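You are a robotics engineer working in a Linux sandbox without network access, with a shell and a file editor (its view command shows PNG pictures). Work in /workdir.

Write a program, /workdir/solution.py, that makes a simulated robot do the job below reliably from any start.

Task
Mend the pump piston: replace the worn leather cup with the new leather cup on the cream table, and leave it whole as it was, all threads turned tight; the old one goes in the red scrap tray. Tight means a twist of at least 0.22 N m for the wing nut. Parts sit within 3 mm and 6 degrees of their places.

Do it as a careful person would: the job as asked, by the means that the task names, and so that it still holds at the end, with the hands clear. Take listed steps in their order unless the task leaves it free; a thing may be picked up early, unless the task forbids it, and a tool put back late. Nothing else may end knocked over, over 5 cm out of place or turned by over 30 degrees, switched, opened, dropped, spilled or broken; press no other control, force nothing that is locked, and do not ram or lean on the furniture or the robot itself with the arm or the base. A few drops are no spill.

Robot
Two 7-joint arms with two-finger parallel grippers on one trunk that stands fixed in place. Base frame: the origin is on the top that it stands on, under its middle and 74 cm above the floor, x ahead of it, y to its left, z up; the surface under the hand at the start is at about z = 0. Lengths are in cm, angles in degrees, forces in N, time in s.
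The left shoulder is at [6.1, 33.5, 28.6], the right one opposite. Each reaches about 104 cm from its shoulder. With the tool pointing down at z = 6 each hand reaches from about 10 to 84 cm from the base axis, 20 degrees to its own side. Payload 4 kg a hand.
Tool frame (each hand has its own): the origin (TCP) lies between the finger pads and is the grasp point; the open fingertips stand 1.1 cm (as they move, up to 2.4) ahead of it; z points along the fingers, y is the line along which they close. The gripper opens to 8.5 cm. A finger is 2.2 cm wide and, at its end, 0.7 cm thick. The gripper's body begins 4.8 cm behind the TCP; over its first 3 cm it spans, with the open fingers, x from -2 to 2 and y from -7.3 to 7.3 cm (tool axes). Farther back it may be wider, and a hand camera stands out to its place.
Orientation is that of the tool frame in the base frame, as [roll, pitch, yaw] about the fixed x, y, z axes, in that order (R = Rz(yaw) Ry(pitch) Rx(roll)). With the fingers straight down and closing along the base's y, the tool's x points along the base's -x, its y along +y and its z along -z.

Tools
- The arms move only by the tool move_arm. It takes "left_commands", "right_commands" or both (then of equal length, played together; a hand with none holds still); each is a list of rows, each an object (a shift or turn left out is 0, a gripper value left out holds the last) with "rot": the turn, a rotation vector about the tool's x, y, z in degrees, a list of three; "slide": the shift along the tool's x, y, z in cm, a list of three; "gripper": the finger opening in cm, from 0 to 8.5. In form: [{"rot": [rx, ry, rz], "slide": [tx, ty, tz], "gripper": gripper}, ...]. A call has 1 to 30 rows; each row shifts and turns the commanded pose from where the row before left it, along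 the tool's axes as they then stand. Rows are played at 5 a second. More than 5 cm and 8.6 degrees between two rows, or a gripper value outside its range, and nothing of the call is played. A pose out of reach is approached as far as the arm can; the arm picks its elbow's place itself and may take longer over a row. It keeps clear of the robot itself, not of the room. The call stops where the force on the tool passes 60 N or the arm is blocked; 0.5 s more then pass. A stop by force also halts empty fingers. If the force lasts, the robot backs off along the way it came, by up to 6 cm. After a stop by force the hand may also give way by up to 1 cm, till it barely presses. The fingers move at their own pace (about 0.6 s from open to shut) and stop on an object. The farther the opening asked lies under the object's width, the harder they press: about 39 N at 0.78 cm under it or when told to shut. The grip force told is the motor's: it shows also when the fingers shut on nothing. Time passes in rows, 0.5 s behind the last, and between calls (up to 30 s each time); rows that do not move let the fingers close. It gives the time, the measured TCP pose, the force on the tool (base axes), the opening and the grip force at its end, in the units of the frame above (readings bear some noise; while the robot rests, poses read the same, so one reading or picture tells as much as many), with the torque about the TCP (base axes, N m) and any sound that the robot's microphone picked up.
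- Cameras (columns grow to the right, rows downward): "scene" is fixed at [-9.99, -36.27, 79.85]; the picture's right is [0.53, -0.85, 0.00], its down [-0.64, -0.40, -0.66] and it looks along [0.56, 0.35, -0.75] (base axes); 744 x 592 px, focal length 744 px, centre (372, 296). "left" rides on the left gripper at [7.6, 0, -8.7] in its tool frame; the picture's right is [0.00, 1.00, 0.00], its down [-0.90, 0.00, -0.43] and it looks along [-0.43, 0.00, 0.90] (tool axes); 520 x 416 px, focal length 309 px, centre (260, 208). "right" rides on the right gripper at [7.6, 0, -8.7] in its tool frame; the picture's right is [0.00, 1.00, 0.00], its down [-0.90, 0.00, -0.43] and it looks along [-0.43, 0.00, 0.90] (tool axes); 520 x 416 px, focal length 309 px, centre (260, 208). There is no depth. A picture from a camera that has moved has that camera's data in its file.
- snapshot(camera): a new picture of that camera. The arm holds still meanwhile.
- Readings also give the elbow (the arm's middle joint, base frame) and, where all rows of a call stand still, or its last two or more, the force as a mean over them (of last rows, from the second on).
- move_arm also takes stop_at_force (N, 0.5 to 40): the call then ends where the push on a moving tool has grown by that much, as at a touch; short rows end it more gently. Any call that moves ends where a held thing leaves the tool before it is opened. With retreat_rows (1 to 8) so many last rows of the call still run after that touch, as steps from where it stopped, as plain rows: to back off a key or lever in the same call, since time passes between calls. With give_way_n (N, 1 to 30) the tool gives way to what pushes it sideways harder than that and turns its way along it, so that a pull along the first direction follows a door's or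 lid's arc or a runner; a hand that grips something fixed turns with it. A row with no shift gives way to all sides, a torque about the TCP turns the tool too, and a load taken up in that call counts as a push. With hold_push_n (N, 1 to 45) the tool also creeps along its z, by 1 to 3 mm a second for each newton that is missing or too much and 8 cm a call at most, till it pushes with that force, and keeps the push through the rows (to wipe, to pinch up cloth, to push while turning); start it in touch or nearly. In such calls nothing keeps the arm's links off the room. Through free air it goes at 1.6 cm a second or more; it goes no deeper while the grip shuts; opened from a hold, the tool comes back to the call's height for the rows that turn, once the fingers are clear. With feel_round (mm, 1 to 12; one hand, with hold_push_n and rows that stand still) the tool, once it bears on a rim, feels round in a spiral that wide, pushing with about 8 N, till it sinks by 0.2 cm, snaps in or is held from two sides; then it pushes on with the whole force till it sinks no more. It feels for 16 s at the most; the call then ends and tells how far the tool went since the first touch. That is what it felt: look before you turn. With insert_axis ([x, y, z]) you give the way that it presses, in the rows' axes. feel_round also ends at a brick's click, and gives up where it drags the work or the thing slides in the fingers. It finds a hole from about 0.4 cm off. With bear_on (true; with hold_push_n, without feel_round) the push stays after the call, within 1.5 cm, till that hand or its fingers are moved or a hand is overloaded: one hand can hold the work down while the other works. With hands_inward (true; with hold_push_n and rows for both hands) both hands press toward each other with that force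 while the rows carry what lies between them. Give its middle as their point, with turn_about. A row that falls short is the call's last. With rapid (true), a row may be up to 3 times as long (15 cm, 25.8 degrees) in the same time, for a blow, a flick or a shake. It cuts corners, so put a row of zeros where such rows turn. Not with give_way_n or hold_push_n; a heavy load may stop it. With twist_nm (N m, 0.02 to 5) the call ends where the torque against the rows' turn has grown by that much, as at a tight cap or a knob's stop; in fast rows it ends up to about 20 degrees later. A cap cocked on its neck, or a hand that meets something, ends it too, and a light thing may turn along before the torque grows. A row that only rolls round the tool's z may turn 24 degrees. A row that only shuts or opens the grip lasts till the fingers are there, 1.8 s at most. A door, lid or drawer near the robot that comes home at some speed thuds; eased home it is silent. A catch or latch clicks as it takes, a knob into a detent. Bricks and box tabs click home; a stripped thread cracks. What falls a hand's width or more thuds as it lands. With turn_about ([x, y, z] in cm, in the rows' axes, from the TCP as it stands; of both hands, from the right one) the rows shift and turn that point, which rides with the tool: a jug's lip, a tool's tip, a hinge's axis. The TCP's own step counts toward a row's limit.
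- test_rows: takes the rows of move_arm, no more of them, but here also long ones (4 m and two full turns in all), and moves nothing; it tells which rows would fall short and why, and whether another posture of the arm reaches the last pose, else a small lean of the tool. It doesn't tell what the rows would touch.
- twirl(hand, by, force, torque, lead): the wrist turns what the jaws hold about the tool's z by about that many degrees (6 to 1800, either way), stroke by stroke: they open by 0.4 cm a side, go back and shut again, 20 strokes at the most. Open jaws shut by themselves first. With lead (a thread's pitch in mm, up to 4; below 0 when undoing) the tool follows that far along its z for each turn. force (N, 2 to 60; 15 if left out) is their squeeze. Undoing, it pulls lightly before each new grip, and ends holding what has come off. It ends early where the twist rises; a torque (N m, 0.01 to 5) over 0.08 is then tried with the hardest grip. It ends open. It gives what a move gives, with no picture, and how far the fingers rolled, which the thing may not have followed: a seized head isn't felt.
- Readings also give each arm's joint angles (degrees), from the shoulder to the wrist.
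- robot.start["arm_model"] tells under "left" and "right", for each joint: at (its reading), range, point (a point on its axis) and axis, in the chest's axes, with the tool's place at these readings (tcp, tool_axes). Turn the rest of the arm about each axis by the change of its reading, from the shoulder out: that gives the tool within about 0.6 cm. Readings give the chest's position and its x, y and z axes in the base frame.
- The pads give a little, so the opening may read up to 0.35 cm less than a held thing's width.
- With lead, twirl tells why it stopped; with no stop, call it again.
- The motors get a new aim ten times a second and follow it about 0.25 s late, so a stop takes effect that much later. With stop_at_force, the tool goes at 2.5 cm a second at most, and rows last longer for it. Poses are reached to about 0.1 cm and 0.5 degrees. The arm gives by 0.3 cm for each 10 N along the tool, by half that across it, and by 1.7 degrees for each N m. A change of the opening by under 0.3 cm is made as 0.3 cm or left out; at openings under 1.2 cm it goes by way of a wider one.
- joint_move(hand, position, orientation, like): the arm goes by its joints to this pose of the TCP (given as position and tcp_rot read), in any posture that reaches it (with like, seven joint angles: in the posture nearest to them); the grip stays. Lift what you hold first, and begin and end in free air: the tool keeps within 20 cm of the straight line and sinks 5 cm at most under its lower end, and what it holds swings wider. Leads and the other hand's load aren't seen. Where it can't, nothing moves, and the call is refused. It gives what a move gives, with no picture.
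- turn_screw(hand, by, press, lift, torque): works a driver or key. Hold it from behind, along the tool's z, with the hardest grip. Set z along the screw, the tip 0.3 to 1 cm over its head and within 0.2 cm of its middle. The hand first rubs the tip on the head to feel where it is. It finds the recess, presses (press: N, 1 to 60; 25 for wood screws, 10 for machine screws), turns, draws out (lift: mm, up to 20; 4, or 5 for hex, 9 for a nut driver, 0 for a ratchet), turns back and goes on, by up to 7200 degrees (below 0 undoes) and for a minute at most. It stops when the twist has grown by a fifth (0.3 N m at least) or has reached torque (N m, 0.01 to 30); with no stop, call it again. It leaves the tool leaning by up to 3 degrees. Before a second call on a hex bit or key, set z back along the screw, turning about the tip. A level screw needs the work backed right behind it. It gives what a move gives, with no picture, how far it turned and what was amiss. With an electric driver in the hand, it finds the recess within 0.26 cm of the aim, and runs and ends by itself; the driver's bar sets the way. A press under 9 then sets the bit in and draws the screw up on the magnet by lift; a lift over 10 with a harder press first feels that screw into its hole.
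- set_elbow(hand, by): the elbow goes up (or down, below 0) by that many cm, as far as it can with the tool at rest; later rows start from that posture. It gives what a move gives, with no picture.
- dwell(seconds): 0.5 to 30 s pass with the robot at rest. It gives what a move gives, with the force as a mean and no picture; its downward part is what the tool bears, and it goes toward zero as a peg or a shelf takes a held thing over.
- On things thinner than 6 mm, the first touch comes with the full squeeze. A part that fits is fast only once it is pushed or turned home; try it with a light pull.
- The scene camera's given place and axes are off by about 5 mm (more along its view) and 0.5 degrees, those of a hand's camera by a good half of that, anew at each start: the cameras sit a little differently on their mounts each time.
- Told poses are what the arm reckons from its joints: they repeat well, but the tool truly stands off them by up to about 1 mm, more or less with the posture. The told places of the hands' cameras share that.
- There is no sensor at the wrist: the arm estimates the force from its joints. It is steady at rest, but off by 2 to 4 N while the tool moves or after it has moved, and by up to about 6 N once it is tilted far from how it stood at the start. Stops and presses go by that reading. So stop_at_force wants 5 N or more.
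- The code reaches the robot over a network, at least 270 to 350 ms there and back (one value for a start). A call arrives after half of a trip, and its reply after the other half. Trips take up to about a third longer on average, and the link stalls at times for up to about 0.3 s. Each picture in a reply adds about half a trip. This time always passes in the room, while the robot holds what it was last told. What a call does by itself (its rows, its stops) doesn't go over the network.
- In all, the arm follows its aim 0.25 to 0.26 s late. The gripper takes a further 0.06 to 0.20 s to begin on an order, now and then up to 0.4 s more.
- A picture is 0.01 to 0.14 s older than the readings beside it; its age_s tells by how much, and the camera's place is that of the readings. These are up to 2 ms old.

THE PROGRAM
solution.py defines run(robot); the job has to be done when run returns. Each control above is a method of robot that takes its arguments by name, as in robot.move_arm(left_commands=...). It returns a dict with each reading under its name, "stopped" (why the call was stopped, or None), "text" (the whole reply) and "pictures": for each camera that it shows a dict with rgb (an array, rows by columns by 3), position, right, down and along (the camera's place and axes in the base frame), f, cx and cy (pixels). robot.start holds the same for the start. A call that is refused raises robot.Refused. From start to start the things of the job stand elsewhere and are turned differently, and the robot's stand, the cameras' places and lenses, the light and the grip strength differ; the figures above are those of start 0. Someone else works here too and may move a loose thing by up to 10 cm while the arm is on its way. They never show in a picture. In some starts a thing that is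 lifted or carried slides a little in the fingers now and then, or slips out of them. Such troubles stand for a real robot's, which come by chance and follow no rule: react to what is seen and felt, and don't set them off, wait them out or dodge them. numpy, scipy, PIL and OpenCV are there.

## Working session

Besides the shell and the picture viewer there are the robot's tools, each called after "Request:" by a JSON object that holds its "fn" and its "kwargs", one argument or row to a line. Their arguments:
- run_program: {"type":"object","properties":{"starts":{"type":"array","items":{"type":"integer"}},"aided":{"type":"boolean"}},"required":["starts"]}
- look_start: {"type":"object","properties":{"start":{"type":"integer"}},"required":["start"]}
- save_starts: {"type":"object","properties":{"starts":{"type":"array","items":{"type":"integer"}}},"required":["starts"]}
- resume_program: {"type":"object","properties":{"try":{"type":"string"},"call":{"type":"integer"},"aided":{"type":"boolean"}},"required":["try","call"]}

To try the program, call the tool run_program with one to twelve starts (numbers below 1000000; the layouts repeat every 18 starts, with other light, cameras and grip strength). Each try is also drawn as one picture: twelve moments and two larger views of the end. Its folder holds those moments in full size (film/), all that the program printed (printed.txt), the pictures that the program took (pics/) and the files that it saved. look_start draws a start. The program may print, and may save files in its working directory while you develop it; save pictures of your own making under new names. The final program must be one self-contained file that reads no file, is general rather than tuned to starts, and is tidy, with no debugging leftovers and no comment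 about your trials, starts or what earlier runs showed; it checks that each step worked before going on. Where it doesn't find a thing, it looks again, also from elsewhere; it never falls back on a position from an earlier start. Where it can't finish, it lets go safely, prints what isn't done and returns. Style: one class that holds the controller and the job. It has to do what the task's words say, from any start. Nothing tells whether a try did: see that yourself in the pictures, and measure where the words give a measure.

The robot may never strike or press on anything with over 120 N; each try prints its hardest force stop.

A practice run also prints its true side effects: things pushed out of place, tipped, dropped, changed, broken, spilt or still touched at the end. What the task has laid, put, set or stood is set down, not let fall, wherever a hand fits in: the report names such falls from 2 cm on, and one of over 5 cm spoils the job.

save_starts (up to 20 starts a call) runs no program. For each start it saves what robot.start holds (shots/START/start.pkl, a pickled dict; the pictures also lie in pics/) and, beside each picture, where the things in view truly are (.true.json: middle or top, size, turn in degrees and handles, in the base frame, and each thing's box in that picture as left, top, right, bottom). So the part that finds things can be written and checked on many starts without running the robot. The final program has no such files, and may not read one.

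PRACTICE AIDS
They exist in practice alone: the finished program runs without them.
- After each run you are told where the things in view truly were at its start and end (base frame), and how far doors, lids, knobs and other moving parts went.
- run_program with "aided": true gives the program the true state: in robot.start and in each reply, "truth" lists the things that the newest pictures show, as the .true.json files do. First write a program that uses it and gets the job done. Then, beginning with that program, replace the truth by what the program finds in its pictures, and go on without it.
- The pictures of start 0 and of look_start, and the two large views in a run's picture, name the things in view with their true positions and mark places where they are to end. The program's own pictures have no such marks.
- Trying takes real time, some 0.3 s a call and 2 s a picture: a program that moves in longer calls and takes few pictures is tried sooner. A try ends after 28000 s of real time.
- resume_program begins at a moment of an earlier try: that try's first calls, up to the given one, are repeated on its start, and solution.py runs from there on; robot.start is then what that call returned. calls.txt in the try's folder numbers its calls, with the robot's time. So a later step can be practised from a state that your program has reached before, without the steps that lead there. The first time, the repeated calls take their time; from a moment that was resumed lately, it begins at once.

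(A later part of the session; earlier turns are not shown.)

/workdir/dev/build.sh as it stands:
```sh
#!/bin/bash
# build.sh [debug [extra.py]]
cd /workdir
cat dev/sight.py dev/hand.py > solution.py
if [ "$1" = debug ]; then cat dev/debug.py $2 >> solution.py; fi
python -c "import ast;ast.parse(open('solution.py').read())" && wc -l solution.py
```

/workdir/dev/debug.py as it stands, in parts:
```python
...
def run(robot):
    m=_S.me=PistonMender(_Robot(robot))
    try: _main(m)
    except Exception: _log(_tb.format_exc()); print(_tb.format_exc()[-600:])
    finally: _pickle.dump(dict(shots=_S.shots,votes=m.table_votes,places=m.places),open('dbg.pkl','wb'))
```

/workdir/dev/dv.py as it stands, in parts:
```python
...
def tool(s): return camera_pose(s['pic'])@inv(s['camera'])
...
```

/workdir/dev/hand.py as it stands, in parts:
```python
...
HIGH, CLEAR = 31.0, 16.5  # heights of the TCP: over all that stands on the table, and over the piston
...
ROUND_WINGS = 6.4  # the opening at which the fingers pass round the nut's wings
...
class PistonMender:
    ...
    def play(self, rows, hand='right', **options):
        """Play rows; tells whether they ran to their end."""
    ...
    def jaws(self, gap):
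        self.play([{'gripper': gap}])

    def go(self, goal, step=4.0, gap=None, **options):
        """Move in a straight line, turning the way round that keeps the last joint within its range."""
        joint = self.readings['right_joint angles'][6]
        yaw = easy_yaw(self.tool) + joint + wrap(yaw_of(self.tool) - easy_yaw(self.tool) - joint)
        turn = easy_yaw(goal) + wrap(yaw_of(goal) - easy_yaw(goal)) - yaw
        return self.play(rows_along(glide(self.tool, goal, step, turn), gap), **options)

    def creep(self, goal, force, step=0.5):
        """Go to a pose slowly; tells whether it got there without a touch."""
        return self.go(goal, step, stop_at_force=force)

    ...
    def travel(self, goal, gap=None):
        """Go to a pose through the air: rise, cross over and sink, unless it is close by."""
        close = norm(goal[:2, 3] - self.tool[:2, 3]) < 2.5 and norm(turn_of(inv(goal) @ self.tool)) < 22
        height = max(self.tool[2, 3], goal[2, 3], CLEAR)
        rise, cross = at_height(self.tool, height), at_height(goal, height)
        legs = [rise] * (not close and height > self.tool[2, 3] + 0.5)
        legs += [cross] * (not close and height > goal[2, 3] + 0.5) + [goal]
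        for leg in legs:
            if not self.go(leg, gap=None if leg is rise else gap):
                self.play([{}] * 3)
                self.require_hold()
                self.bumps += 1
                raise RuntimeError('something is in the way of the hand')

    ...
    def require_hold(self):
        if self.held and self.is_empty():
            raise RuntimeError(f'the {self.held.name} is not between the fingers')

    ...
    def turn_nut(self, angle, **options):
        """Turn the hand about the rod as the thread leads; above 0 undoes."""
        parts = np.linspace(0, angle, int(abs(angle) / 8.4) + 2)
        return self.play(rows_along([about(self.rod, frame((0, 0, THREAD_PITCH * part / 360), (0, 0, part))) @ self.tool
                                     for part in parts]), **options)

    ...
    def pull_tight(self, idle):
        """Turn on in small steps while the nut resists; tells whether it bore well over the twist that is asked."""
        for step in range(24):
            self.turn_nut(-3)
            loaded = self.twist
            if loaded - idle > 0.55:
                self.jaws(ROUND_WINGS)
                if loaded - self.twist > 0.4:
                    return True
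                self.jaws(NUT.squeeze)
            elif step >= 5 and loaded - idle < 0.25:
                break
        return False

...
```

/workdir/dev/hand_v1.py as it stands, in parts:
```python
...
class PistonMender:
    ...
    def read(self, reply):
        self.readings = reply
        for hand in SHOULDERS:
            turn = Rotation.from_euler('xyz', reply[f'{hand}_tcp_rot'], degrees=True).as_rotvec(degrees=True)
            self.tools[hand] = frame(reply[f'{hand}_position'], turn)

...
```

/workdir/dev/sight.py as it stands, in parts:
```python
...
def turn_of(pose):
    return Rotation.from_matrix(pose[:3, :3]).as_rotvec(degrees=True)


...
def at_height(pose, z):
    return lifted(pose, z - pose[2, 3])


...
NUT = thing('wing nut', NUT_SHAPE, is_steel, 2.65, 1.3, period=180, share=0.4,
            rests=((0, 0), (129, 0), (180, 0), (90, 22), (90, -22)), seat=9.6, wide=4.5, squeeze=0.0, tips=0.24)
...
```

Request:
{"fn": "run_program", "kwargs": {
  "starts": [2,3,4,5,6,7,8,9,10,11,12,13],
  "aided": true
}}

```text
start 2: the program ran to its end; ended at 4 s after 1 calls; force stops 0; side effects: none; picture: runs/014_start2/film.png
truly, at the start (base frame, cm): leather cup middle [40.0, -6.5, 5.0], turned 0.0 degrees; piston spacer middle [40.0, -6.5, 5.7], turned 0.0 degrees; leather cup middle [47.1, 1.5, 0.8], turned 131.0 degrees; brass follower middle [40.0, -6.5, 8.4], turned 0.0 degrees; wing nut middle [40.0, -6.5, 10.6], turned 0.0 degrees; worn leather cup middle [40.0, -6.5, 7.6], turned 0.0 degrees; pump scrap top [67.0, -1.5, 0.4], turned 0.0 degrees; leaflet middle [51.5, 21.4, 13.3], turned -10.0 degrees
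truly, at the end (base frame, cm): leather cup middle [40.0, -6.5, 5.0], turned 0.0 degrees; piston spacer middle [40.0, -6.5, 5.7], turned 0.0 degrees; leather cup middle [47.1, 1.5, 0.8], turned 131.0 degrees; brass follower middle [40.0, -6.5, 8.4], turned 0.0 degrees; wing nut middle [40.0, -6.5, 10.6], turned 0.0 degrees; worn leather cup middle [40.0, -6.5, 7.6], turned 0.0 degrees; pump scrap top [67.0, -1.5, 0.4], turned 0.0 degrees
ile "solution.py", line 1101, in w
    try: r=fn(*a,**k)
           ~~^^^^^^^^
  File "solution.py", line 968, in survey
    self.locate(PISTON)
    ~~~~~~~~~~~^^^^^^^^
  File "solution.py", line 1101, in w
    try: r=fn(*a,**k)
           ~~^^^^^^^^
  File "solution.py", line 708, in locate
    self.travel(stances[level])
    ~~~~~~~~~~~^^^^^^^^^^^^^^^^
  File "solution.py", line 595, in travel
    legs = [rise] * (not close and height > self.tool[2, 3] + 0.5)
           ~~~~~~~^~~~~~~~~~~~~~~~~~~~~~~~~~~~~~~~~~~~~~~~~~~~~~~~
TypeError: can't multiply sequence by non-int of type 'numpy.bool'

start 3: the program ran to its end; ended at 4 s after 1 calls; force stops 0; side effects: none; picture: runs/014_start3/film.png
truly, at the start (base frame, cm): leather cup middle [45.0, -1.5, 5.0], turned 0.0 degrees; piston spacer middle [45.0, -1.5, 5.7], turned 0.0 degrees; leather cup middle [34.4, 6.4, 0.8], turned -170.0 degrees; brass follower middle [45.0, -1.5, 8.4], turned 0.0 degrees; wing nut middle [45.0, -1.5, 10.6], turned 0.0 degrees; worn leather cup middle [45.0, -1.5, 7.6], turned 0.0 degrees; pump scrap top [72.0, 3.5, 0.4], turned 0.0 degrees; leaflet middle [50.2, 28.5, 13.3], turned 3.0 degrees; red scrap tray middle [72.0, 3.5, 1.2], turned 0.0 degrees
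truly, at the end (base frame, cm): leather cup middle [45.0, -1.5, 5.0], turned 0.0 degrees; piston spacer middle [45.0, -1.5, 5.7], turned 0.0 degrees; leather cup middle [34.4, 6.4, 0.8], turned -170.0 degrees; brass follower middle [45.0, -1.5, 8.4], turned 0.0 degrees; wing nut middle [45.0, -1.5, 10.6], turned 0.0 degrees; worn leather cup middle [45.0, -1.5, 7.6], turned 0.0 degrees; pump scrap top [72.0, 3.5, 0.4], turned 0.0 degrees
ile "solution.py", line 1101, in w
    try: r=fn(*a,**k)
           ~~^^^^^^^^
  File "solution.py", line 968, in survey
    self.locate(PISTON)
    ~~~~~~~~~~~^^^^^^^^
  File "solution.py", line 1101, in w
    try: r=fn(*a,**k)
           ~~^^^^^^^^
  File "solution.py", line 708, in locate
    self.travel(stances[level])
    ~~~~~~~~~~~^^^^^^^^^^^^^^^^
  File "solution.py", line 595, in travel
    legs = [rise] * (not close and height > self.tool[2, 3] + 0.5)
           ~~~~~~~^~~~~~~~~~~~~~~~~~~~~~~~~~~~~~~~~~~~~~~~~~~~~~~~
TypeError: can't multiply sequence by non-int of type 'numpy.bool'

start 4: the program ran to its end; ended at 4 s after 1 calls; force stops 0; side effects: none; picture: runs/014_start4/film.png
truly, at the start (base frame, cm): leather cup middle [45.0, -6.5, 5.0], turned 0.0 degrees; piston spacer middle [45.0, -6.5, 5.7], turned 0.0 degrees; leather cup middle [32.7, -14.6, 0.8], turned -31.0 degrees; brass follower middle [45.0, -6.5, 8.4], turned 0.0 degrees; wing nut middle [45.0, -6.5, 10.6], turned 0.0 degrees; worn leather cup middle [45.0, -6.5, 7.6], turned 0.0 degrees; pump scrap top [72.0, -1.5, 0.4], turned 0.0 degrees; leaflet middle [40.0, 21.9, 13.3], turned -18.0 degrees; red scrap tray middle [72.0, -1.5, 1.2], turned 0.0 degrees
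truly, at the end (base frame, cm): leather cup middle [45.0, -6.5, 5.0], turned 0.0 degrees; piston spacer middle [45.0, -6.5, 5.7], turned 0.0 degrees; leather cup middle [32.7, -14.6, 0.8], turned -31.0 degrees; brass follower middle [45.0, -6.5, 8.4], turned 0.0 degrees; wing nut middle [45.0, -6.5, 10.6], turned 0.0 degrees; worn leather cup middle [45.0, -6.5, 7.6], turned 0.0 degrees; pump scrap top [72.0, -1.5, 0.4], turned 0.0 degrees
ile "solution.py", line 1101, in w
    try: r=fn(*a,**k)
           ~~^^^^^^^^
  File "solution.py", line 968, in survey
    self.locate(PISTON)
    ~~~~~~~~~~~^^^^^^^^
  File "solution.py", line 1101, in w
    try: r=fn(*a,**k)
           ~~^^^^^^^^
  File "solution.py", line 708, in locate
    self.travel(stances[level])
    ~~~~~~~~~~~^^^^^^^^^^^^^^^^
  File "solution.py", line 595, in travel
    legs = [rise] * (not close and height > self.tool[2, 3] + 0.5)
           ~~~~~~~^~~~~~~~~~~~~~~~~~~~~~~~~~~~~~~~~~~~~~~~~~~~~~~~
TypeError: can't multiply sequence by non-int of type 'numpy.bool'

start 5: the program ran to its end; ended at 3 s after 1 calls; force stops 0; side effects: none; picture: runs/014_start5/film.png
truly, at the start (base frame, cm): leather cup middle [28.5, 5.0, 5.0], turned -90.0 degrees; piston spacer middle [28.5, 5.0, 5.7], turned -90.0 degrees; leather cup middle [35.9, 17.5, 0.8], turned -65.0 degrees; brass follower middle [28.5, 5.0, 8.4], turned -90.0 degrees; wing nut middle [28.5, 5.0, 10.6], turned -90.0 degrees; worn leather cup middle [28.5, 5.0, 7.6], turned -90.0 degrees; pump scrap top [33.5, -22.0, 0.4], turned -90.0 degrees; red scrap tray middle [33.5, -22.0, 1.2], turned -90.0 degrees; leaflet middle [58.8, 15.1, 13.3], turned -78.0 degrees; pump barrel middle [65.9, -45.0, 10.8],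 turned -140.0 degrees
truly, at the end (base frame, cm): leather cup middle [28.5, 5.0, 5.0], turned -90.0 degrees; piston spacer middle [28.5, 5.0, 5.7], turned -90.0 degrees; leather cup middle [35.9, 17.5, 0.8], turned -65.0 degrees; brass follower middle [28.5, 5.0, 8.4], turned -90.0 degrees; wing nut middle [28.5, 5.0, 10.6], turned -90.0 degrees; worn leather cup middle [28.5, 5.0, 7.6], turned -90.0 degrees; pump scrap top [33.5, -22.0, 0.4], turned -90.0 degrees; red scrap tray middle [33.5, -22.0, 1.2], turned -90.0 degrees; pump barrel middle [65.9, -45.0, 10.8], turned -140.0 degrees; leaflet middle [58.8, 15.1, 13.3], turned -78.0 degrees
ile "solution.py", line 1101, in w
    try: r=fn(*a,**k)
           ~~^^^^^^^^
  File "solution.py", line 968, in survey
    self.locate(PISTON)
    ~~~~~~~~~~~^^^^^^^^
  File "solution.py", line 1101, in w
    try: r=fn(*a,**k)
           ~~^^^^^^^^
  File "solution.py", line 708, in locate
    self.travel(stances[level])
    ~~~~~~~~~~~^^^^^^^^^^^^^^^^
  File "solution.py", line 595, in travel
    legs = [rise] * (not close and height > self.tool[2, 3] + 0.5)
           ~~~~~~~^~~~~~~~~~~~~~~~~~~~~~~~~~~~~~~~~~~~~~~~~~~~~~~~
TypeError: can't multiply sequence by non-int of type 'numpy.bool'

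start 6: the program ran to its end; ended at 3 s after 1 calls; force stops 0; side effects: none; picture: runs/014_start6/film.png
truly, at the start (base frame, cm): leather cup middle [40.0, -6.5, 5.0], turned 0.0 degrees; piston spacer middle [40.0, -6.5, 5.7], turned 0.0 degrees; leather cup middle [38.8, 4.5, 0.8], turned 57.0 degrees; brass follower middle [40.0, -6.5, 8.4], turned 0.0 degrees; wing nut middle [40.0, -6.5, 10.6], turned 0.0 degrees; worn leather cup middle [40.0, -6.5, 7.6], turned 0.0 degrees; pump scrap top [67.0, -1.5, 0.4], turned 0.0 degrees; leaflet middle [41.4, 24.7, 13.3], turned 4.0 degrees; red scrap tray middle [67.0, -1.5, 1.2], turned 0.0 degrees
truly, at the end (base frame, cm): leather cup middle [40.0, -6.5, 5.0], turned 0.0 degrees; piston spacer middle [40.0, -6.5, 5.7], turned 0.0 degrees; leather cup middle [38.8, 4.5, 0.8], turned 57.0 degrees; brass follower middle [40.0, -6.5, 8.4], turned 0.0 degrees; wing nut middle [40.0, -6.5, 10.6], turned 0.0 degrees; worn leather cup middle [40.0, -6.5, 7.6], turned 0.0 degrees; pump scrap top [67.0, -1.5, 0.4], turned 0.0 degrees; red scrap tray middle [67.0, -1.5, 1.2], turned 0.0 degrees
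ile "solution.py", line 1101, in w
    try: r=fn(*a,**k)
           ~~^^^^^^^^
  File "solution.py", line 968, in survey
    self.locate(PISTON)
    ~~~~~~~~~~~^^^^^^^^
  File "solution.py", line 1101, in w
    try: r=fn(*a,**k)
           ~~^^^^^^^^
  File "solution.py", line 708, in locate
    self.travel(stances[level])
    ~~~~~~~~~~~^^^^^^^^^^^^^^^^
  File "solution.py", line 595, in travel
    legs = [rise] * (not close and height > self.tool[2, 3] + 0.5)
           ~~~~~~~^~~~~~~~~~~~~~~~~~~~~~~~~~~~~~~~~~~~~~~~~~~~~~~~
TypeError: can't multiply sequence by non-int of type 'numpy.bool'

start 7: the program ran to its end; ended at 3 s after 1 calls; force stops 0; side effects: none; picture: runs/014_start7/film.png
truly, at the start (base frame, cm): leather cup middle [40.0, -6.5, 5.0], turned 0.0 degrees; piston spacer middle [40.0, -6.5, 5.7], turned 0.0 degrees; leather cup middle [37.7, 6.5, 0.8], turned 162.0 degrees; brass follower middle [40.0, -6.5, 8.4], turned 0.0 degrees; wing nut middle [40.0, -6.5, 10.6], turned 0.0 degrees; worn leather cup middle [40.0, -6.5, 7.6], turned 0.0 degrees; pump scrap top [67.0, -1.5, 0.4], turned 0.0 degrees; leaflet middle [40.4, 25.4, 13.3], turned -8.0 degrees
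truly, at the end (base frame, cm): leather cup middle [40.0, -6.5, 5.0], turned 0.0 degrees; piston spacer middle [40.0, -6.5, 5.7], turned 0.0 degrees; leather cup middle [37.7, 6.5, 0.8], turned 162.0 degrees; brass follower middle [40.0, -6.5, 8.4], turned 0.0 degrees; wing nut middle [40.0, -6.5, 10.6], turned 0.0 degrees; worn leather cup middle [40.0, -6.5, 7.6], turned 0.0 degrees; pump scrap top [67.0, -1.5, 0.4], turned 0.0 degrees
ile "solution.py", line 1101, in w
    try: r=fn(*a,**k)
           ~~^^^^^^^^
  File "solution.py", line 968, in survey
    self.locate(PISTON)
    ~~~~~~~~~~~^^^^^^^^
  File "solution.py", line 1101, in w
    try: r=fn(*a,**k)
           ~~^^^^^^^^
  File "solution.py", line 708, in locate
    self.travel(stances[level])
    ~~~~~~~~~~~^^^^^^^^^^^^^^^^
  File "solution.py", line 595, in travel
    legs = [rise] * (not close and height > self.tool[2, 3] + 0.5)
           ~~~~~~~^~~~~~~~~~~~~~~~~~~~~~~~~~~~~~~~~~~~~~~~~~~~~~~~
TypeError: can't multiply sequence by non-int of type 'numpy.bool'

start 8: the program ran to its end; ended at 3 s after 1 calls; force stops 0; side effects: none; picture: runs/014_start8/film.png
truly, at the start (base frame, cm): leather cup middle [45.0, -1.5, 5.0], turned 0.0 degrees; piston spacer middle [45.0, -1.5, 5.7], turned 0.0 degrees; leather cup middle [45.0, -13.8, 0.8], turned 161.0 degrees; brass follower middle [45.0, -1.5, 8.4], turned 0.0 degrees; wing nut middle [45.0, -1.5, 10.6], turned 0.0 degrees; worn leather cup middle [45.0, -1.5, 7.6], turned 0.0 degrees; pump scrap top [72.0, 3.5, 0.4], turned 0.0 degrees; leaflet middle [44.0, 28.4, 13.3], turned -2.0 degrees
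truly, at the end (base frame, cm): leather cup middle [45.0, -1.5, 5.0], turned 0.0 degrees; piston spacer middle [45.0, -1.5, 5.7], turned 0.0 degrees; leather cup middle [45.0, -13.8, 0.8], turned 161.0 degrees; brass follower middle [45.0, -1.5, 8.4], turned 0.0 degrees; wing nut middle [45.0, -1.5, 10.6], turned 0.0 degrees; worn leather cup middle [45.0, -1.5, 7.6], turned 0.0 degrees; pump scrap top [72.0, 3.5, 0.4], turned 0.0 degrees
ile "solution.py", line 1101, in w
    try: r=fn(*a,**k)
           ~~^^^^^^^^
  File "solution.py", line 968, in survey
    self.locate(PISTON)
    ~~~~~~~~~~~^^^^^^^^
  File "solution.py", line 1101, in w
    try: r=fn(*a,**k)
           ~~^^^^^^^^
  File "solution.py", line 708, in locate
    self.travel(stances[level])
    ~~~~~~~~~~~^^^^^^^^^^^^^^^^
  File "solution.py", line 595, in travel
    legs = [rise] * (not close and height > self.tool[2, 3] + 0.5)
           ~~~~~~~^~~~~~~~~~~~~~~~~~~~~~~~~~~~~~~~~~~~~~~~~~~~~~~~
TypeError: can't multiply sequence by non-int of type 'numpy.bool'

start 9: the program ran to its end; ended at 3 s after 1 calls; force stops 0; side effects: none; picture: runs/014_start9/film.png
truly, at the start (base frame, cm): leather cup middle [40.0, -6.5, 5.0], turned 0.0 degrees; piston spacer middle [40.0, -6.5, 5.7], turned 0.0 degrees; leather cup middle [32.7, 2.0, 0.8], turned 82.0 degrees; brass follower middle [40.0, -6.5, 8.4], turned 0.0 degrees; wing nut middle [40.0, -6.5, 10.6], turned 0.0 degrees; worn leather cup middle [40.0, -6.5, 7.6], turned 0.0 degrees; pump scrap top [67.0, -1.5, 0.4], turned 0.0 degrees; leaflet middle [46.2, 26.4, 13.3], turned 9.0 degrees
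truly, at the end (base frame, cm): leather cup middle [40.0, -6.5, 5.0], turned 0.0 degrees; piston spacer middle [40.0, -6.5, 5.7], turned 0.0 degrees; leather cup middle [32.7, 2.0, 0.8], turned 82.0 degrees; brass follower middle [40.0, -6.5, 8.4], turned 0.0 degrees; wing nut middle [40.0, -6.5, 10.6], turned 0.0 degrees; worn leather cup middle [40.0, -6.5, 7.6], turned 0.0 degrees; pump scrap top [67.0, -1.5, 0.4], turned 0.0 degrees
ile "solution.py", line 1101, in w
    try: r=fn(*a,**k)
           ~~^^^^^^^^
  File "solution.py", line 968, in survey
    self.locate(PISTON)
    ~~~~~~~~~~~^^^^^^^^
  File "solution.py", line 1101, in w
    try: r=fn(*a,**k)
           ~~^^^^^^^^
  File "solution.py", line 708, in locate
    self.travel(stances[level])
    ~~~~~~~~~~~^^^^^^^^^^^^^^^^
  File "solution.py", line 595, in travel
    legs = [rise] * (not close and height > self.tool[2, 3] + 0.5)
           ~~~~~~~^~~~~~~~~~~~~~~~~~~~~~~~~~~~~~~~~~~~~~~~~~~~~~~~
TypeError: can't multiply sequence by non-int of type 'numpy.bool'

start 10: the program ran to its end; ended at 3 s after 1 calls; force stops 0; side effects: none; picture: runs/014_start10/film.png
truly, at the start (base frame, cm): leather cup middle [28.5, 5.0, 5.0], turned -90.0 degrees; piston spacer middle [28.5, 5.0, 5.7], turned -90.0 degrees; leather cup middle [24.9, 23.0, 0.8], turned -142.0 degrees; brass follower middle [28.5, 5.0, 8.4], turned -90.0 degrees; wing nut middle [28.5, 5.0, 10.6], turned -90.0 degrees; worn leather cup middle [28.5, 5.0, 7.6], turned -90.0 degrees; pump scrap top [33.5, -22.0, 0.4], turned -90.0 degrees; leaflet middle [58.8, 12.8, 13.3], turned -99.0 degrees; red scrap tray middle [33.5, -22.0, 1.2], turned -90.0 degrees
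truly, at the end (base frame, cm): leather cup middle [28.5, 5.0, 5.0], turned -90.0 degrees; piston spacer middle [28.5, 5.0, 5.7], turned -90.0 degrees; leather cup middle [24.9, 23.0, 0.8], turned -142.0 degrees; brass follower middle [28.5, 5.0, 8.4], turned -90.0 degrees; wing nut middle [28.5, 5.0, 10.6], turned -90.0 degrees; worn leather cup middle [28.5, 5.0, 7.6], turned -90.0 degrees; pump scrap top [33.5, -22.0, 0.4], turned -90.0 degrees; red scrap tray middle [33.5, -22.0, 1.2], turned -90.0 degrees; leaflet middle [58.8, 12.8, 13.3], turned -99.0 degrees
ile "solution.py", line 1101, in w
    try: r=fn(*a,**k)
           ~~^^^^^^^^
  File "solution.py", line 968, in survey
    self.locate(PISTON)
    ~~~~~~~~~~~^^^^^^^^
  File "solution.py", line 1101, in w
    try: r=fn(*a,**k)
           ~~^^^^^^^^
  File "solution.py", line 708, in locate
    self.travel(stances[level])
    ~~~~~~~~~~~^^^^^^^^^^^^^^^^
  File "solution.py", line 595, in travel
    legs = [rise] * (not close and height > self.tool[2, 3] + 0.5)
           ~~~~~~~^~~~~~~~~~~~~~~~~~~~~~~~~~~~~~~~~~~~~~~~~~~~~~~~
TypeError: can't multiply sequence by non-int of type 'numpy.bool'

start 11: the program ran to its end; ended at 4 s after 1 calls; force stops 0; side effects: none; picture: runs/014_start11/film.png
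truly, at the start (base frame, cm): leather cup middle [30.8, -18.7, 5.0], turned -45.0 degrees; piston spacer middle [30.8, -18.7, 5.7], turned -45.0 degrees; leather cup middle [40.1, -12.5, 0.8], turned 165.0 degrees; brass follower middle [30.8, -18.7, 8.4], turned -45.0 degrees; wing nut middle [30.8, -18.7, 10.6], turned -45.0 degrees; worn leather cup middle [30.8, -18.7, 7.6], turned -45.0 degrees; pump scrap top [53.4, -34.3, 0.4], turned -45.0 degrees; leaflet middle [51.9, 11.0, 13.3], turned -55.0 degrees; red scrap tray middle [53.4, -34.3, 1.2], turned -45.0 degrees
truly, at the end (base frame, cm): leather cup middle [30.8, -18.7, 5.0], turned -45.0 degrees; piston spacer middle [30.8, -18.7, 5.7], turned -45.0 degrees; leather cup middle [40.1, -12.5, 0.8], turned 165.0 degrees; brass follower middle [30.8, -18.7, 8.4], turned -45.0 degrees; wing nut middle [30.8, -18.7, 10.6], turned -45.0 degrees; worn leather cup middle [30.8, -18.7, 7.6], turned -45.0 degrees; pump scrap top [53.4, -34.3, 0.4], turned -45.0 degrees; red scrap tray middle [53.4, -34.3, 1.2], turned -45.0 degrees
ile "solution.py", line 1101, in w
    try: r=fn(*a,**k)
           ~~^^^^^^^^
  File "solution.py", line 968, in survey
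    self.locate(PISTON)
    ~~~~~~~~~~~^^^^^^^^
  File "solution.py", line 1101, in w
    try: r=fn(*a,**k)
           ~~^^^^^^^^
  File "solution.py", line 708, in locate
    self.travel(stances[level])
    ~~~~~~~~~~~^^^^^^^^^^^^^^^^
  File "solution.py", line 595, in travel
    legs = [rise] * (not close and height > self.tool[2, 3] + 0.5)
           ~~~~~~~^~~~~~~~~~~~~~~~~~~~~~~~~~~~~~~~~~~~~~~~~~~~~~~~
TypeError: can't multiply sequence by non-int of type 'numpy.bool'

start 12: the program ran to its end; ended at 3 s after 1 calls; force stops 0; side effects: none; picture: runs/014_start12/film.png
truly, at the start (base frame, cm): leather cup middle [27.2, -22.3, 5.0], turned -45.0 degrees; piston spacer middle [27.2, -22.3, 5.7], turned -45.0 degrees; leather cup middle [12.8, 4.9, 0.8], turned -99.0 degrees; brass follower middle [27.2, -22.3, 8.4], turned -45.0 degrees; wing nut middle [27.2, -22.3, 10.6], turned -45.0 degrees; worn leather cup middle [27.2, -22.3, 7.6], turned -45.0 degrees; pump scrap top [49.9, -37.8, 0.4], turned -45.0 degrees; leaflet middle [51.6, -9.5, 13.3], turned -36.0 degrees; red scrap tray middle [49.9, -37.8, 1.2], turned -45.0 degrees
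truly, at the end (base frame, cm): leather cup middle [27.2, -22.3, 5.0], turned -45.0 degrees; piston spacer middle [27.2, -22.3, 5.7], turned -45.0 degrees; leather cup middle [12.8, 4.9, 0.8], turned -99.0 degrees; brass follower middle [27.2, -22.3, 8.4], turned -45.0 degrees; wing nut middle [27.2, -22.3, 10.6], turned -45.0 degrees; worn leather cup middle [27.2, -22.3, 7.6], turned -45.0 degrees; pump scrap top [49.9, -37.8, 0.4], turned -45.0 degrees; red scrap tray middle [49.9, -37.8, 1.2], turned -45.0 degrees
ile "solution.py", line 1101, in w
    try: r=fn(*a,**k)
           ~~^^^^^^^^
  File "solution.py", line 968, in survey
    self.locate(PISTON)
    ~~~~~~~~~~~^^^^^^^^
  File "solution.py", line 1101, in w
    try: r=fn(*a,**k)
           ~~^^^^^^^^
  File "solution.py", line 708, in locate
    self.travel(stances[level])
    ~~~~~~~~~~~^^^^^^^^^^^^^^^^
  File "solution.py", line 595, in travel
    legs = [rise] * (not close and height > self.tool[2, 3] + 0.5)
           ~~~~~~~^~~~~~~~~~~~~~~~~~~~~~~~~~~~~~~~~~~~~~~~~~~~~~~~
TypeError: can't multiply sequence by non-int of type 'numpy.bool'

start 13: the program ran to its end; ended at 3 s after 1 calls; force stops 0; side effects: none; picture: runs/014_start13/film.png
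truly, at the start (base frame, cm): leather cup middle [28.5, 5.0, 5.0], turned -90.0 degrees; piston spacer middle [28.5, 5.0, 5.7], turned -90.0 degrees; leather cup middle [32.2, 18.9, 0.8], turned -154.0 degrees; brass follower middle [28.5, 5.0, 8.4], turned -90.0 degrees; wing nut middle [28.5, 5.0, 10.6], turned -90.0 degrees; worn leather cup middle [28.5, 5.0, 7.6], turned -90.0 degrees; pump scrap top [33.5, -22.0, 0.4], turned -90.0 degrees; red scrap tray middle [33.5, -22.0, 1.2], turned -90.0 degrees; leaflet middle [56.2, 14.3, 13.3], turned -75.0 degrees; pump barrel middle [65.9, -45.0, 10.8], turned -140.0 degrees
truly, at the end (base frame, cm): leather cup middle [28.5, 5.0, 5.0], turned -90.0 degrees; piston spacer middle [28.5, 5.0, 5.7], turned -90.0 degrees; leather cup middle [32.2, 18.9, 0.8], turned -154.0 degrees; brass follower middle [28.5, 5.0, 8.4], turned -90.0 degrees; wing nut middle [28.5, 5.0, 10.6], turned -90.0 degrees; worn leather cup middle [28.5, 5.0, 7.6], turned -90.0 degrees; pump scrap top [33.5, -22.0, 0.4], turned -90.0 degrees; red scrap tray middle [33.5, -22.0, 1.2], turned -90.0 degrees; leaflet middle [56.2, 14.3, 13.3], turned -75.0 degrees; pump barrel middle [65.9, -45.0, 10.8], turned -140.0 degrees
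ile "solution.py", line 1101, in w
    try: r=fn(*a,**k)
           ~~^^^^^^^^
  File "solution.py", line 968, in survey
    self.locate(PISTON)
    ~~~~~~~~~~~^^^^^^^^
  File "solution.py", line 1101, in w
    try: r=fn(*a,**k)
           ~~^^^^^^^^
  File "solution.py", line 708, in locate
    self.travel(stances[level])
    ~~~~~~~~~~~^^^^^^^^^^^^^^^^
  File "solution.py", line 595, in travel
    legs = [rise] * (not close and height > self.tool[2, 3] + 0.5)
           ~~~~~~~^~~~~~~~~~~~~~~~~~~~~~~~~~~~~~~~~~~~~~~~~~~~~~~~
TypeError: can't multiply sequence by non-int of type 'numpy.bool'
```

```bash
cd /workdir && python - <<'E'
s=open('dev/hand.py').read()
a=s.index("        close = norm(goal[:2, 3]"); b=s.index("                self.play([{}] * 3)\n                self.require_hold()")
s=s[:a]+'''        height, legs = max(self.tool[2, 3], goal[2, 3], CLEAR), []
        if norm(goal[:2, 3] - self.tool[:2, 3]) > 2.5 or norm(turn_of(inv(goal) @ self.tool)) > 22:
            legs = [(at_height(end, height), fingers) for end, fingers in ((self.tool, None), (goal, gap))
                    if end[2, 3] < height - 0.5]
        for leg, fingers in [*legs, (goal, gap)]:
            if not self.go(leg, gap=fingers):
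'''+s[b:]
open('dev/hand.py','w').write(s)
s=open('dev/debug.py').read()
s=s.replace("print(_tb.format_exc()[-600:])","print(_tb.format_exc()[-100:])")
open('dev/debug.py','w').write(s)
E
dev/build.sh debug
```

```text
1141 solution.py
```

Request:
{"fn": "run_program", "kwargs": {
  "starts": [6,10],
  "aided": true
}}

```text
start 6: the program ran to its end; ended at 674 s after 304 calls; force stops 0; side effects: none; picture: runs/015_start6/film.png
truly, at the start (base frame, cm): leather cup middle [40.0, -6.5, 5.0], turned 0.0 degrees; piston spacer middle [40.0, -6.5, 5.7], turned 0.0 degrees; leather cup middle [38.8, 4.5, 0.8], turned 57.0 degrees; brass follower middle [40.0, -6.5, 8.4], turned 0.0 degrees; wing nut middle [40.0, -6.5, 10.6], turned 0.0 degrees; worn leather cup middle [40.0, -6.5, 7.6], turned 0.0 degrees; pump scrap top [67.0, -1.5, 0.4], turned 0.0 degrees; leaflet middle [41.4, 24.7, 13.3], turned 4.0 degrees; red scrap tray middle [67.0, -1.5, 1.2], turned 0.0 degrees
truly, at the end (base frame, cm): leather cup middle [40.0, -6.5, 5.0], turned -1.0 degrees; piston spacer middle [40.0, -6.5, 5.7], turned -1.0 degrees; leather cup middle [40.1, -6.5, 7.6], turned 28.0 degrees; brass follower middle [40.0, -6.5, 8.4], turned -7.0 degrees; wing nut middle [40.0, -6.5, 10.6], turned 146.0 degrees; worn leather cup middle [66.7, -1.9, 1.2], turned 29.0 degrees; pump scrap top [67.0, -1.5, 0.4], turned 0.0 degrees; red scrap tray middle [67.0, -1.5, 1.2], turned 0.0 degrees; leaflet middle [41.4, 24.7, 13.3], turned 4.0 degrees
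The piston is mended and the worn cup lies in the tray.

start 10: the program ran to its end; ended at 660 s after 289 calls; force stops 0; side effects: none; picture: runs/015_start10/film.png
truly, at the start (base frame, cm): leather cup middle [28.5, 5.0, 5.0], turned -90.0 degrees; piston spacer middle [28.5, 5.0, 5.7], turned -90.0 degrees; leather cup middle [24.9, 23.0, 0.8], turned -142.0 degrees; brass follower middle [28.5, 5.0, 8.4], turned -90.0 degrees; wing nut middle [28.5, 5.0, 10.6], turned -90.0 degrees; worn leather cup middle [28.5, 5.0, 7.6], turned -90.0 degrees; pump scrap top [33.5, -22.0, 0.4], turned -90.0 degrees; leaflet middle [58.8, 12.8, 13.3], turned -99.0 degrees; red scrap tray middle [33.5, -22.0, 1.2], turned -90.0 degrees
truly, at the end (base frame, cm): leather cup middle [28.5, 5.0, 5.0], turned -90.0 degrees; piston spacer middle [28.5, 5.0, 5.7], turned -90.0 degrees; leather cup middle [28.5, 5.0, 7.6], turned -159.0 degrees; brass follower middle [28.5, 4.9, 8.4], turned -93.0 degrees; wing nut middle [28.5, 5.0, 10.6], turned -55.0 degrees; worn leather cup middle [33.8, -22.2, 1.2], turned 0.0 degrees; pump scrap top [33.5, -22.0, 0.4], turned -90.0 degrees; red scrap tray middle [33.5, -22.0, 1.2], turned -90.0 degrees
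The piston is mended and the worn cup lies in the tray.
```

```bash
cd /workdir && python dev/rep.py 015
```

```text
== 015_start6
  rod 39.99,-6.62,0.00 <0.03,0.20,0.05 y0 t0.2>/0.51 9.56/0.51 7.18/0.68 6.73/0.62 6.69/0.68 7.17/0.64 9.56/0.48
  grip 0.45/-0.08 0.51/-0.07 0.70/-0.06 0.64/-0.07 0.53/-0.05 0.54/-0.06 0.62/-0.07 0.62/-0.05 0.68/-0.07 0.63/-0.06 0.53/-0.06 0.52/-0.06
  pulls 0.0 0.0 0.01 0.01 0.0 0.0 0.0 0.0 0.0 0.0 0.01 0.31 0.0  tight |idle0.02 0.63 -0.01  feel 3
== 015_start10
  rod 28.59,4.97,0.00 <0.07,-0.11,-0.12 y0 t0.2>/0.49 9.60/0.53 7.20/0.68 6.73/0.58 6.71/0.64 7.38/0.67 9.63/0.53
  grip 0.53/-0.06 0.47/-0.07 0.69/-0.07 0.65/-0.08 0.54/-0.08 0.60/-0.08 0.69/-0.08 0.64/-0.08 0.63/-0.07 0.65/-0.07 0.35/-0.09 0.51/-0.08
  pulls 0.0 0.0 0.0 0.0 0.0 0.01 0.0 0.0 0.0 0.0 0.2 0.0  tight |idle-0.01 0.5 0.98 -0.06  feel 3
```

```bash
cd /workdir && for s in 6 10; do grep -A12 "> aim_at_rod" runs/015_start$s/log.txt | sed -e 's/ el \[[^]]*\]//' -e 's/stop_at_force=//' | grep -v -e snap -e "> measure" -e "= measure" | cut -c1-150; done; grep -A16 "= aim_at_rod" runs/015_start10/log.txt | tail -17 | sed -e 's/ el \[[^]]*\]//' | cut -c1-200
```

```text
  > aim_at_rod 0
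   #184 r5 386.2 [38.71, 4.6, 16.53] y-120 l0 F [-0.9, 0.8, -0.3] Mz -0.12 g 5.16 11.0 j7 -10.7 
   #185 r4 388.0 [39.96, -6.69, 16.45] y-142 l1 F [0.3, 1.5, 0.3] Mz -0.01 g 5.16 10.7 j7 -19.2 
   #186 r2 389.2 [40.02, -6.71, 14.58] y-141 l1 F [-0.3, -0.2, 1.0] Mz 0.02 g 5.16 10.3 j7 -19.5 
      T leather cup [40.0, -6.7, 13.1] y 29.0 t 1
    = fit (<40.01,-6.80,12.35 y-23 t0.3>,0.62,<0.00,0.00,0.00 y-0 t0.0>) in tool <0.03,-0.05,2.24 y-118 t179.6>
   #188 r4 391.7 [40.01, -6.55, 13.36] y-141 l1 F [-0.4, 0.8, 2.1] Mz 0.08 g 5.16 10.0 j7 -21.3 12 
   #189 r2 392.9 [40.02, -6.63, 13.34] y-141 l0 F [-0.7, 0.4, 2.2] Mz 0.15 g 5.16 10.1 j7 -21.3 12 
  = aim_at_rod -> <39.99,-6.62,11.10 y-21 t0.0>
  #190 r30 397.1 [40.03, -6.57, 11.27] y-142 l0 F [-0.6, 1.4, 1.9] Mz -0.02 g 5.12 10.0 j7 -22.5 6 ['stopped in row 17 (right hand): the force on the 
--
  > aim_at_rod 0
   #206 r4 423.1 [25.96, 1.08, 16.52] y-120 l0 F [0.4, 0.9, 0.4] Mz -0.09 g 2.32 25.8 j7 -22.8 
   #207 r6 425.1 [40.04, -6.67, 15.99] y-141 l1 F [0.2, 1.2, -0.7] Mz -0.16 g 2.32 26.1 j7 -18.8 
      T brass follower [40.1, -6.6, 13.4] y -7.0 t 1
    = fit (<40.10,-6.73,12.23 y-21 t1.5>,0.63,<0.00,0.00,0.00 y-0 t0.0>) in tool <0.02,-0.06,3.74 y-120 t179.2>
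   #209 r4 427.6 [40.01, -6.48, 14.83] y-141 l1 F [0.9, 1.1, -0.1] Mz 0.11 g 2.32 25.9 j7 -19.2 12 
   #210 r2 428.7 [40.06, -6.6, 14.84] y-141 l1 F [0.8, 1.3, -0.3] Mz 0.09 g 2.32 25.4 j7 -19.1 12 
  = aim_at_rod -> <39.99,-6.62,11.10 y-21 t0.0>
  #211 r30 430.8 [40.05, -6.65, 14.4] y-141 l1 F [0.4, 0.5, 2.2] Mz -0.03 g 2.32 25.5 j7 -19.2 6 ['stopped in row 6 (right hand): the force on the too
  #212 r5 434.9 [40.03, -6.6, 12.78] y-142 l1 F [0.0, 1.9, 1.4] Mz -0.07 g 2.32 25.9 j7 -19.6 hold_push_n=6 feel_round=5 ['the right tool went since t
--
  > aim_at_rod 90
   #228 r4 469.6 [46.17, -20.79, 16.53] y180 l1 F [0.3, 0.8, -0.9] Mz -0.12 g 2.08 25.7 j7 -30.0 
   #229 r17 473.8 [40.01, -6.56, 16.5] y-52 l1 F [0.3, 0.8, 1.1] Mz 0.14 g 2.08 25.5 j7 58.2 
   #230 r2 475.2 [39.98, -6.59, 14.93] y-52 l0 F [-0.4, 1.5, 1.1] Mz 0.07 g 2.08 26.1 j7 56.7 
      T wing nut [40.1, -6.6, 13.3] y -51.0 t 1
    = fit (<40.07,-6.79,12.26 y130 t0.1>,0.52,<0.00,0.00,0.00 y-0 t0.0>) in tool <-0.14,-0.06,2.64 y179 t179.6>
   #232 r4 478.2 [39.85, -6.47, 13.77] y-52 l1 F [0.0, 1.7, 1.4] Mz -0.01 g 2.08 25.7 j7 55.6 12 
   #233 r2 479.4 [39.95, -6.4, 13.77] y-52 l0 F [0.4, 2.0, 0.8] Mz 0.12 g 2.08 25.6 j7 55.8 12 
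   #234 r2 480.6 [39.98, -6.53, 13.65] y-51 l1 F [0.2, 1.7, 1.1] Mz -0.07 g 2.08 25.9 j7 55.8 12 
  = aim_at_rod -> <39.99,-6.62,11.10 y130 t0.0>
  > aim_at_rod 0
   #178 r5 381.0 [24.82, 22.94, 16.55] y-105 l0 F [1.2, 1.3, -1.7] Mz -0.1 g 5.15 10.0 j7 -15.2 
   #179 r6 383.0 [28.61, 4.84, 16.4] y-120 l1 F [1.7, -1.2, -0.8] Mz 0.05 g 5.15 10.2 j7 -21.0 
   #180 r2 384.2 [28.62, 4.95, 14.57] y-120 l0 F [1.5, -0.2, -0.1] Mz 0.09 g 5.15 10.4 j7 -22.8 
      T leather cup [28.7, 5.0, 13.1] y -157.0 t 0
    = fit (<28.77,5.02,12.35 y-16 t0.7>,0.64,<0.00,0.00,0.00 y-0 t0.0>) in tool <0.07,-0.08,2.23 y-104 t179.6>
   #182 r4 386.8 [28.5, 4.93, 13.33] y-120 l0 F [1.3, -1.1, 0.9] Mz 0.03 g 5.15 10.1 j7 -23.4 12 
   #183 r2 388.0 [28.59, 4.82, 13.31] y-120 l0 F [0.3, -0.9, 1.3] Mz -0.04 g 5.15 9.9 j7 -23.6 12 
  = aim_at_rod -> <28.59,4.97,11.10 y-15 t0.0>
  #184 r30 390.2 [28.6, 4.93, 12.84] y-120 l0 F [0.0, 0.4, 0.3] Mz 0.03 g 5.15 9.8 j7 -23.9 6 ['stopped in row 7 (right hand): the force on the tool c
--
  > aim_at_rod 0
   #200 r4 415.6 [16.0, -3.0, 16.53] y-105 l0 F [1.4, -0.8, -1.5] Mz 0.01 g 2.39 30.0 j7 -17.4 
   #201 r5 417.4 [28.77, 4.93, 16.09] y-120 l0 F [-0.2, -0.1, -0.9] Mz 0.01 g 2.39 30.1 j7 -21.3 
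      T brass follower [28.8, 5.0, 13.5] y -91.0 t 1
    = fit (<28.86,4.93,12.31 y-15 t0.5>,0.65,<0.00,0.00,0.00 y-0 t0.0>) in tool <-0.06,-0.07,3.78 y-105 t179.8>
   #203 r4 420.0 [28.46, 5.04, 14.87] y-120 l0 F [0.9, -0.1, -0.1] Mz 0.02 g 2.39 30.0 j7 -22.1 12 
   #204 r2 421.2 [28.64, 4.95, 14.88] y-120 l1 F [-0.1, 0.7, -0.2] Mz -0.03 g 2.39 30.1 j7 -22.5 12 
  = aim_at_rod -> <28.59,4.97,11.10 y-15 t0.0>
  #205 r30 423.2 [28.7, 5.0, 14.4] y-120 l1 F [-0.8, -0.9, 2.3] Mz 0.05 g 2.39 29.7 j7 -22.7 6 ['stopped in row 6 (right hand): the force on the tool 
  #206 r5 429.8 [28.37, 4.99, 12.72] y-121 l1 F [1.8, -0.6, 0.2] Mz -0.03 g 2.39 29.9 j7 -25.2 hold_push_n=6 feel_round=5 ['the right tool went since 
--
  > aim_at_rod 90
   #222 r4 471.6 [14.02, 9.02, 16.58] y-104 l0 F [-0.4, 0.5, -0.8] Mz -0.03 g 2.07 29.4 j7 -26.8 
   #223 r10 474.4 [28.57, 5.0, 16.37] y-30 l1 F [0.8, 0.3, -1.3] Mz -0.07 g 2.07 30.3 j7 54.1 
   #224 r2 475.6 [28.52, 5.03, 15.09] y-31 l1 F [1.7, -0.7, 0.3] Mz 0.08 g 2.07 30.0 j7 53.2 
      T wing nut [28.4, 5.1, 13.5] y 149.0 t 1
    = fit (<28.54,5.03,12.38 y149 t1.0>,0.51,<0.00,0.00,0.00 y-0 t0.0>) in tool <-0.02,-0.08,2.75 y-179 t178.5>
   #226 r4 478.8 [28.58, 5.01, 13.8] y-31 l1 F [2.2, -0.7, -0.6] Mz 0.07 g 2.07 30.0 j7 53.1 12 
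   #227 r2 480.1 [28.68, 4.99, 13.83] y-31 l1 F [0.3, -1.7, -1.6] Mz 0.02 g 2.07 29.5 j7 53.3 12 
  = aim_at_rod -> <28.59,4.97,11.10 y149 t0.0>
  #228 r12 482.3 [28.63, 4.91, 13.52] y-30 l2 F [1.2, 0.0, -1.1] Mz 0.04 g 2.07 29.9 j7 53.3 6 ['stopped in row 7 (right hand): the force on the tool 
  = aim_at_rod -> <28.59,4.97,11.10 y149 t0.0>
  #228 r12 482.3 [28.63, 4.91, 13.52] y-30 l2 F [1.2, 0.0, -1.1] Mz 0.04 g 2.07 29.9 j7 53.3 stop_at_force=6 ['stopped in row 7 (right hand): the force on the tool changed by as much as was asked; the
  #229 r23 487.7 [28.37, 5.07, 13.23] y150 l1 F [-1.3, -0.7, -2.7] Mz 0.07 g 2.07 29.2 j7 -97.8 
  > nut_is_free
   #230 r3 489.1 [28.37, 5.07, 13.23] y150 l1 F [-0.9, 0.7, -9.1] Mz 0.06 g 2.07 29.3 j7 -97.7 
   #231 r1 490.1 [28.37, 5.07, 13.23] y150 l1 F [-1.8, -1.0, -2.9] Mz 0.05 g 2.07 29.9 j7 -97.7 
  = nut_is_free -> False
  #232 r1 491.9 [28.39, 5.09, 13.26] y149 l1 F [1.3, -0.5, 1.6] Mz -0.03 g 6.39 0.0 j7 -97.9 
  #233 r23 497.3 [28.84, 5.01, 13.21] y-31 l0 F [0.5, -2.4, -0.3] Mz 0.03 g 6.39 0.0 j7 52.3 stop_at_force=12 
  #234 r2 498.5 [28.58, 5.01, 13.2] y-31 l0 F [1.8, -0.5, 0.1] Mz 0.08 g 6.39 0.1 j7 52.1 stop_at_force=12 
  #235 r1 499.9 [28.55, 4.96, 13.19] y-31 l0 F [0.2, -2.4, 1.1] Mz 0.11 g 2.07 29.9 j7 52.2 
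  #236 r23 505.3 [28.47, 5.04, 13.1] y150 l0 F [-0.5, -1.4, 0.3] Mz 0.05 g 2.07 29.7 j7 -95.3 twist_nm=0.4 
  #237 r1 506.7 [28.56, 4.96, 13.17] y150 l1 F [1.7, -1.2, -0.4] Mz -0.07 g 6.44 0.0 j7 -95.2 
  #238 r23 512.1 [28.62, 4.99, 13.15] y-30 l0 F [0.9, -0.5, -0.1] Mz 0.01 g 6.44 0.0 j7 53.0 stop_at_force=12 
  #239 r1 513.8 [28.59, 4.94, 13.16] y-30 l0 F [-0.1, -2.4, 1.4] Mz -0.01 g 2.07 29.6 j7 52.9 
  #240 r23 519.2 [28.46, 5.06, 13.08] y150 l1 F [-0.6, -0.8, 0.4] Mz 0.01 g 2.07 30.1 j7 -94.4 twist_nm=0.4 
  #241 r1 520.6 [28.59, 5.04, 13.17] y150 l0 F [1.6, 0.1, 0.3] Mz 0.03 g 6.39 0.0 j7 -95.0 
```

```bash
cd /workdir && python - <<'E'
s=open('dev/hand.py').read()
def rep(a,b):
    global s
    assert s.count(a)==1,a
    s=s.replace(a,b)
rep("""        for step in range(24):
            self.turn_nut(-3)
            loaded = self.twist
            if loaded - idle > 0.55:
                self.jaws(ROUND_WINGS)
                if loaded - self.twist > 0.4:
                    return True
                self.jaws(NUT.squeeze)
            elif step >= 5 and loaded - idle < 0.25:
                break
""","""        for step in range(36):
            self.turn_nut(-2)
            loaded = self.twist
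            if loaded - idle > 0.45:
                self.jaws(ROUND_WINGS)
                if loaded - self.twist > 0.4:
                    return True
                self.jaws(NUT.squeeze)
            elif step >= 6 and loaded - idle < 0.2:
                break
""")
open('dev/hand.py','w').write(s)
E
dev/build.sh debug
```

```text
1141 solution.py
```

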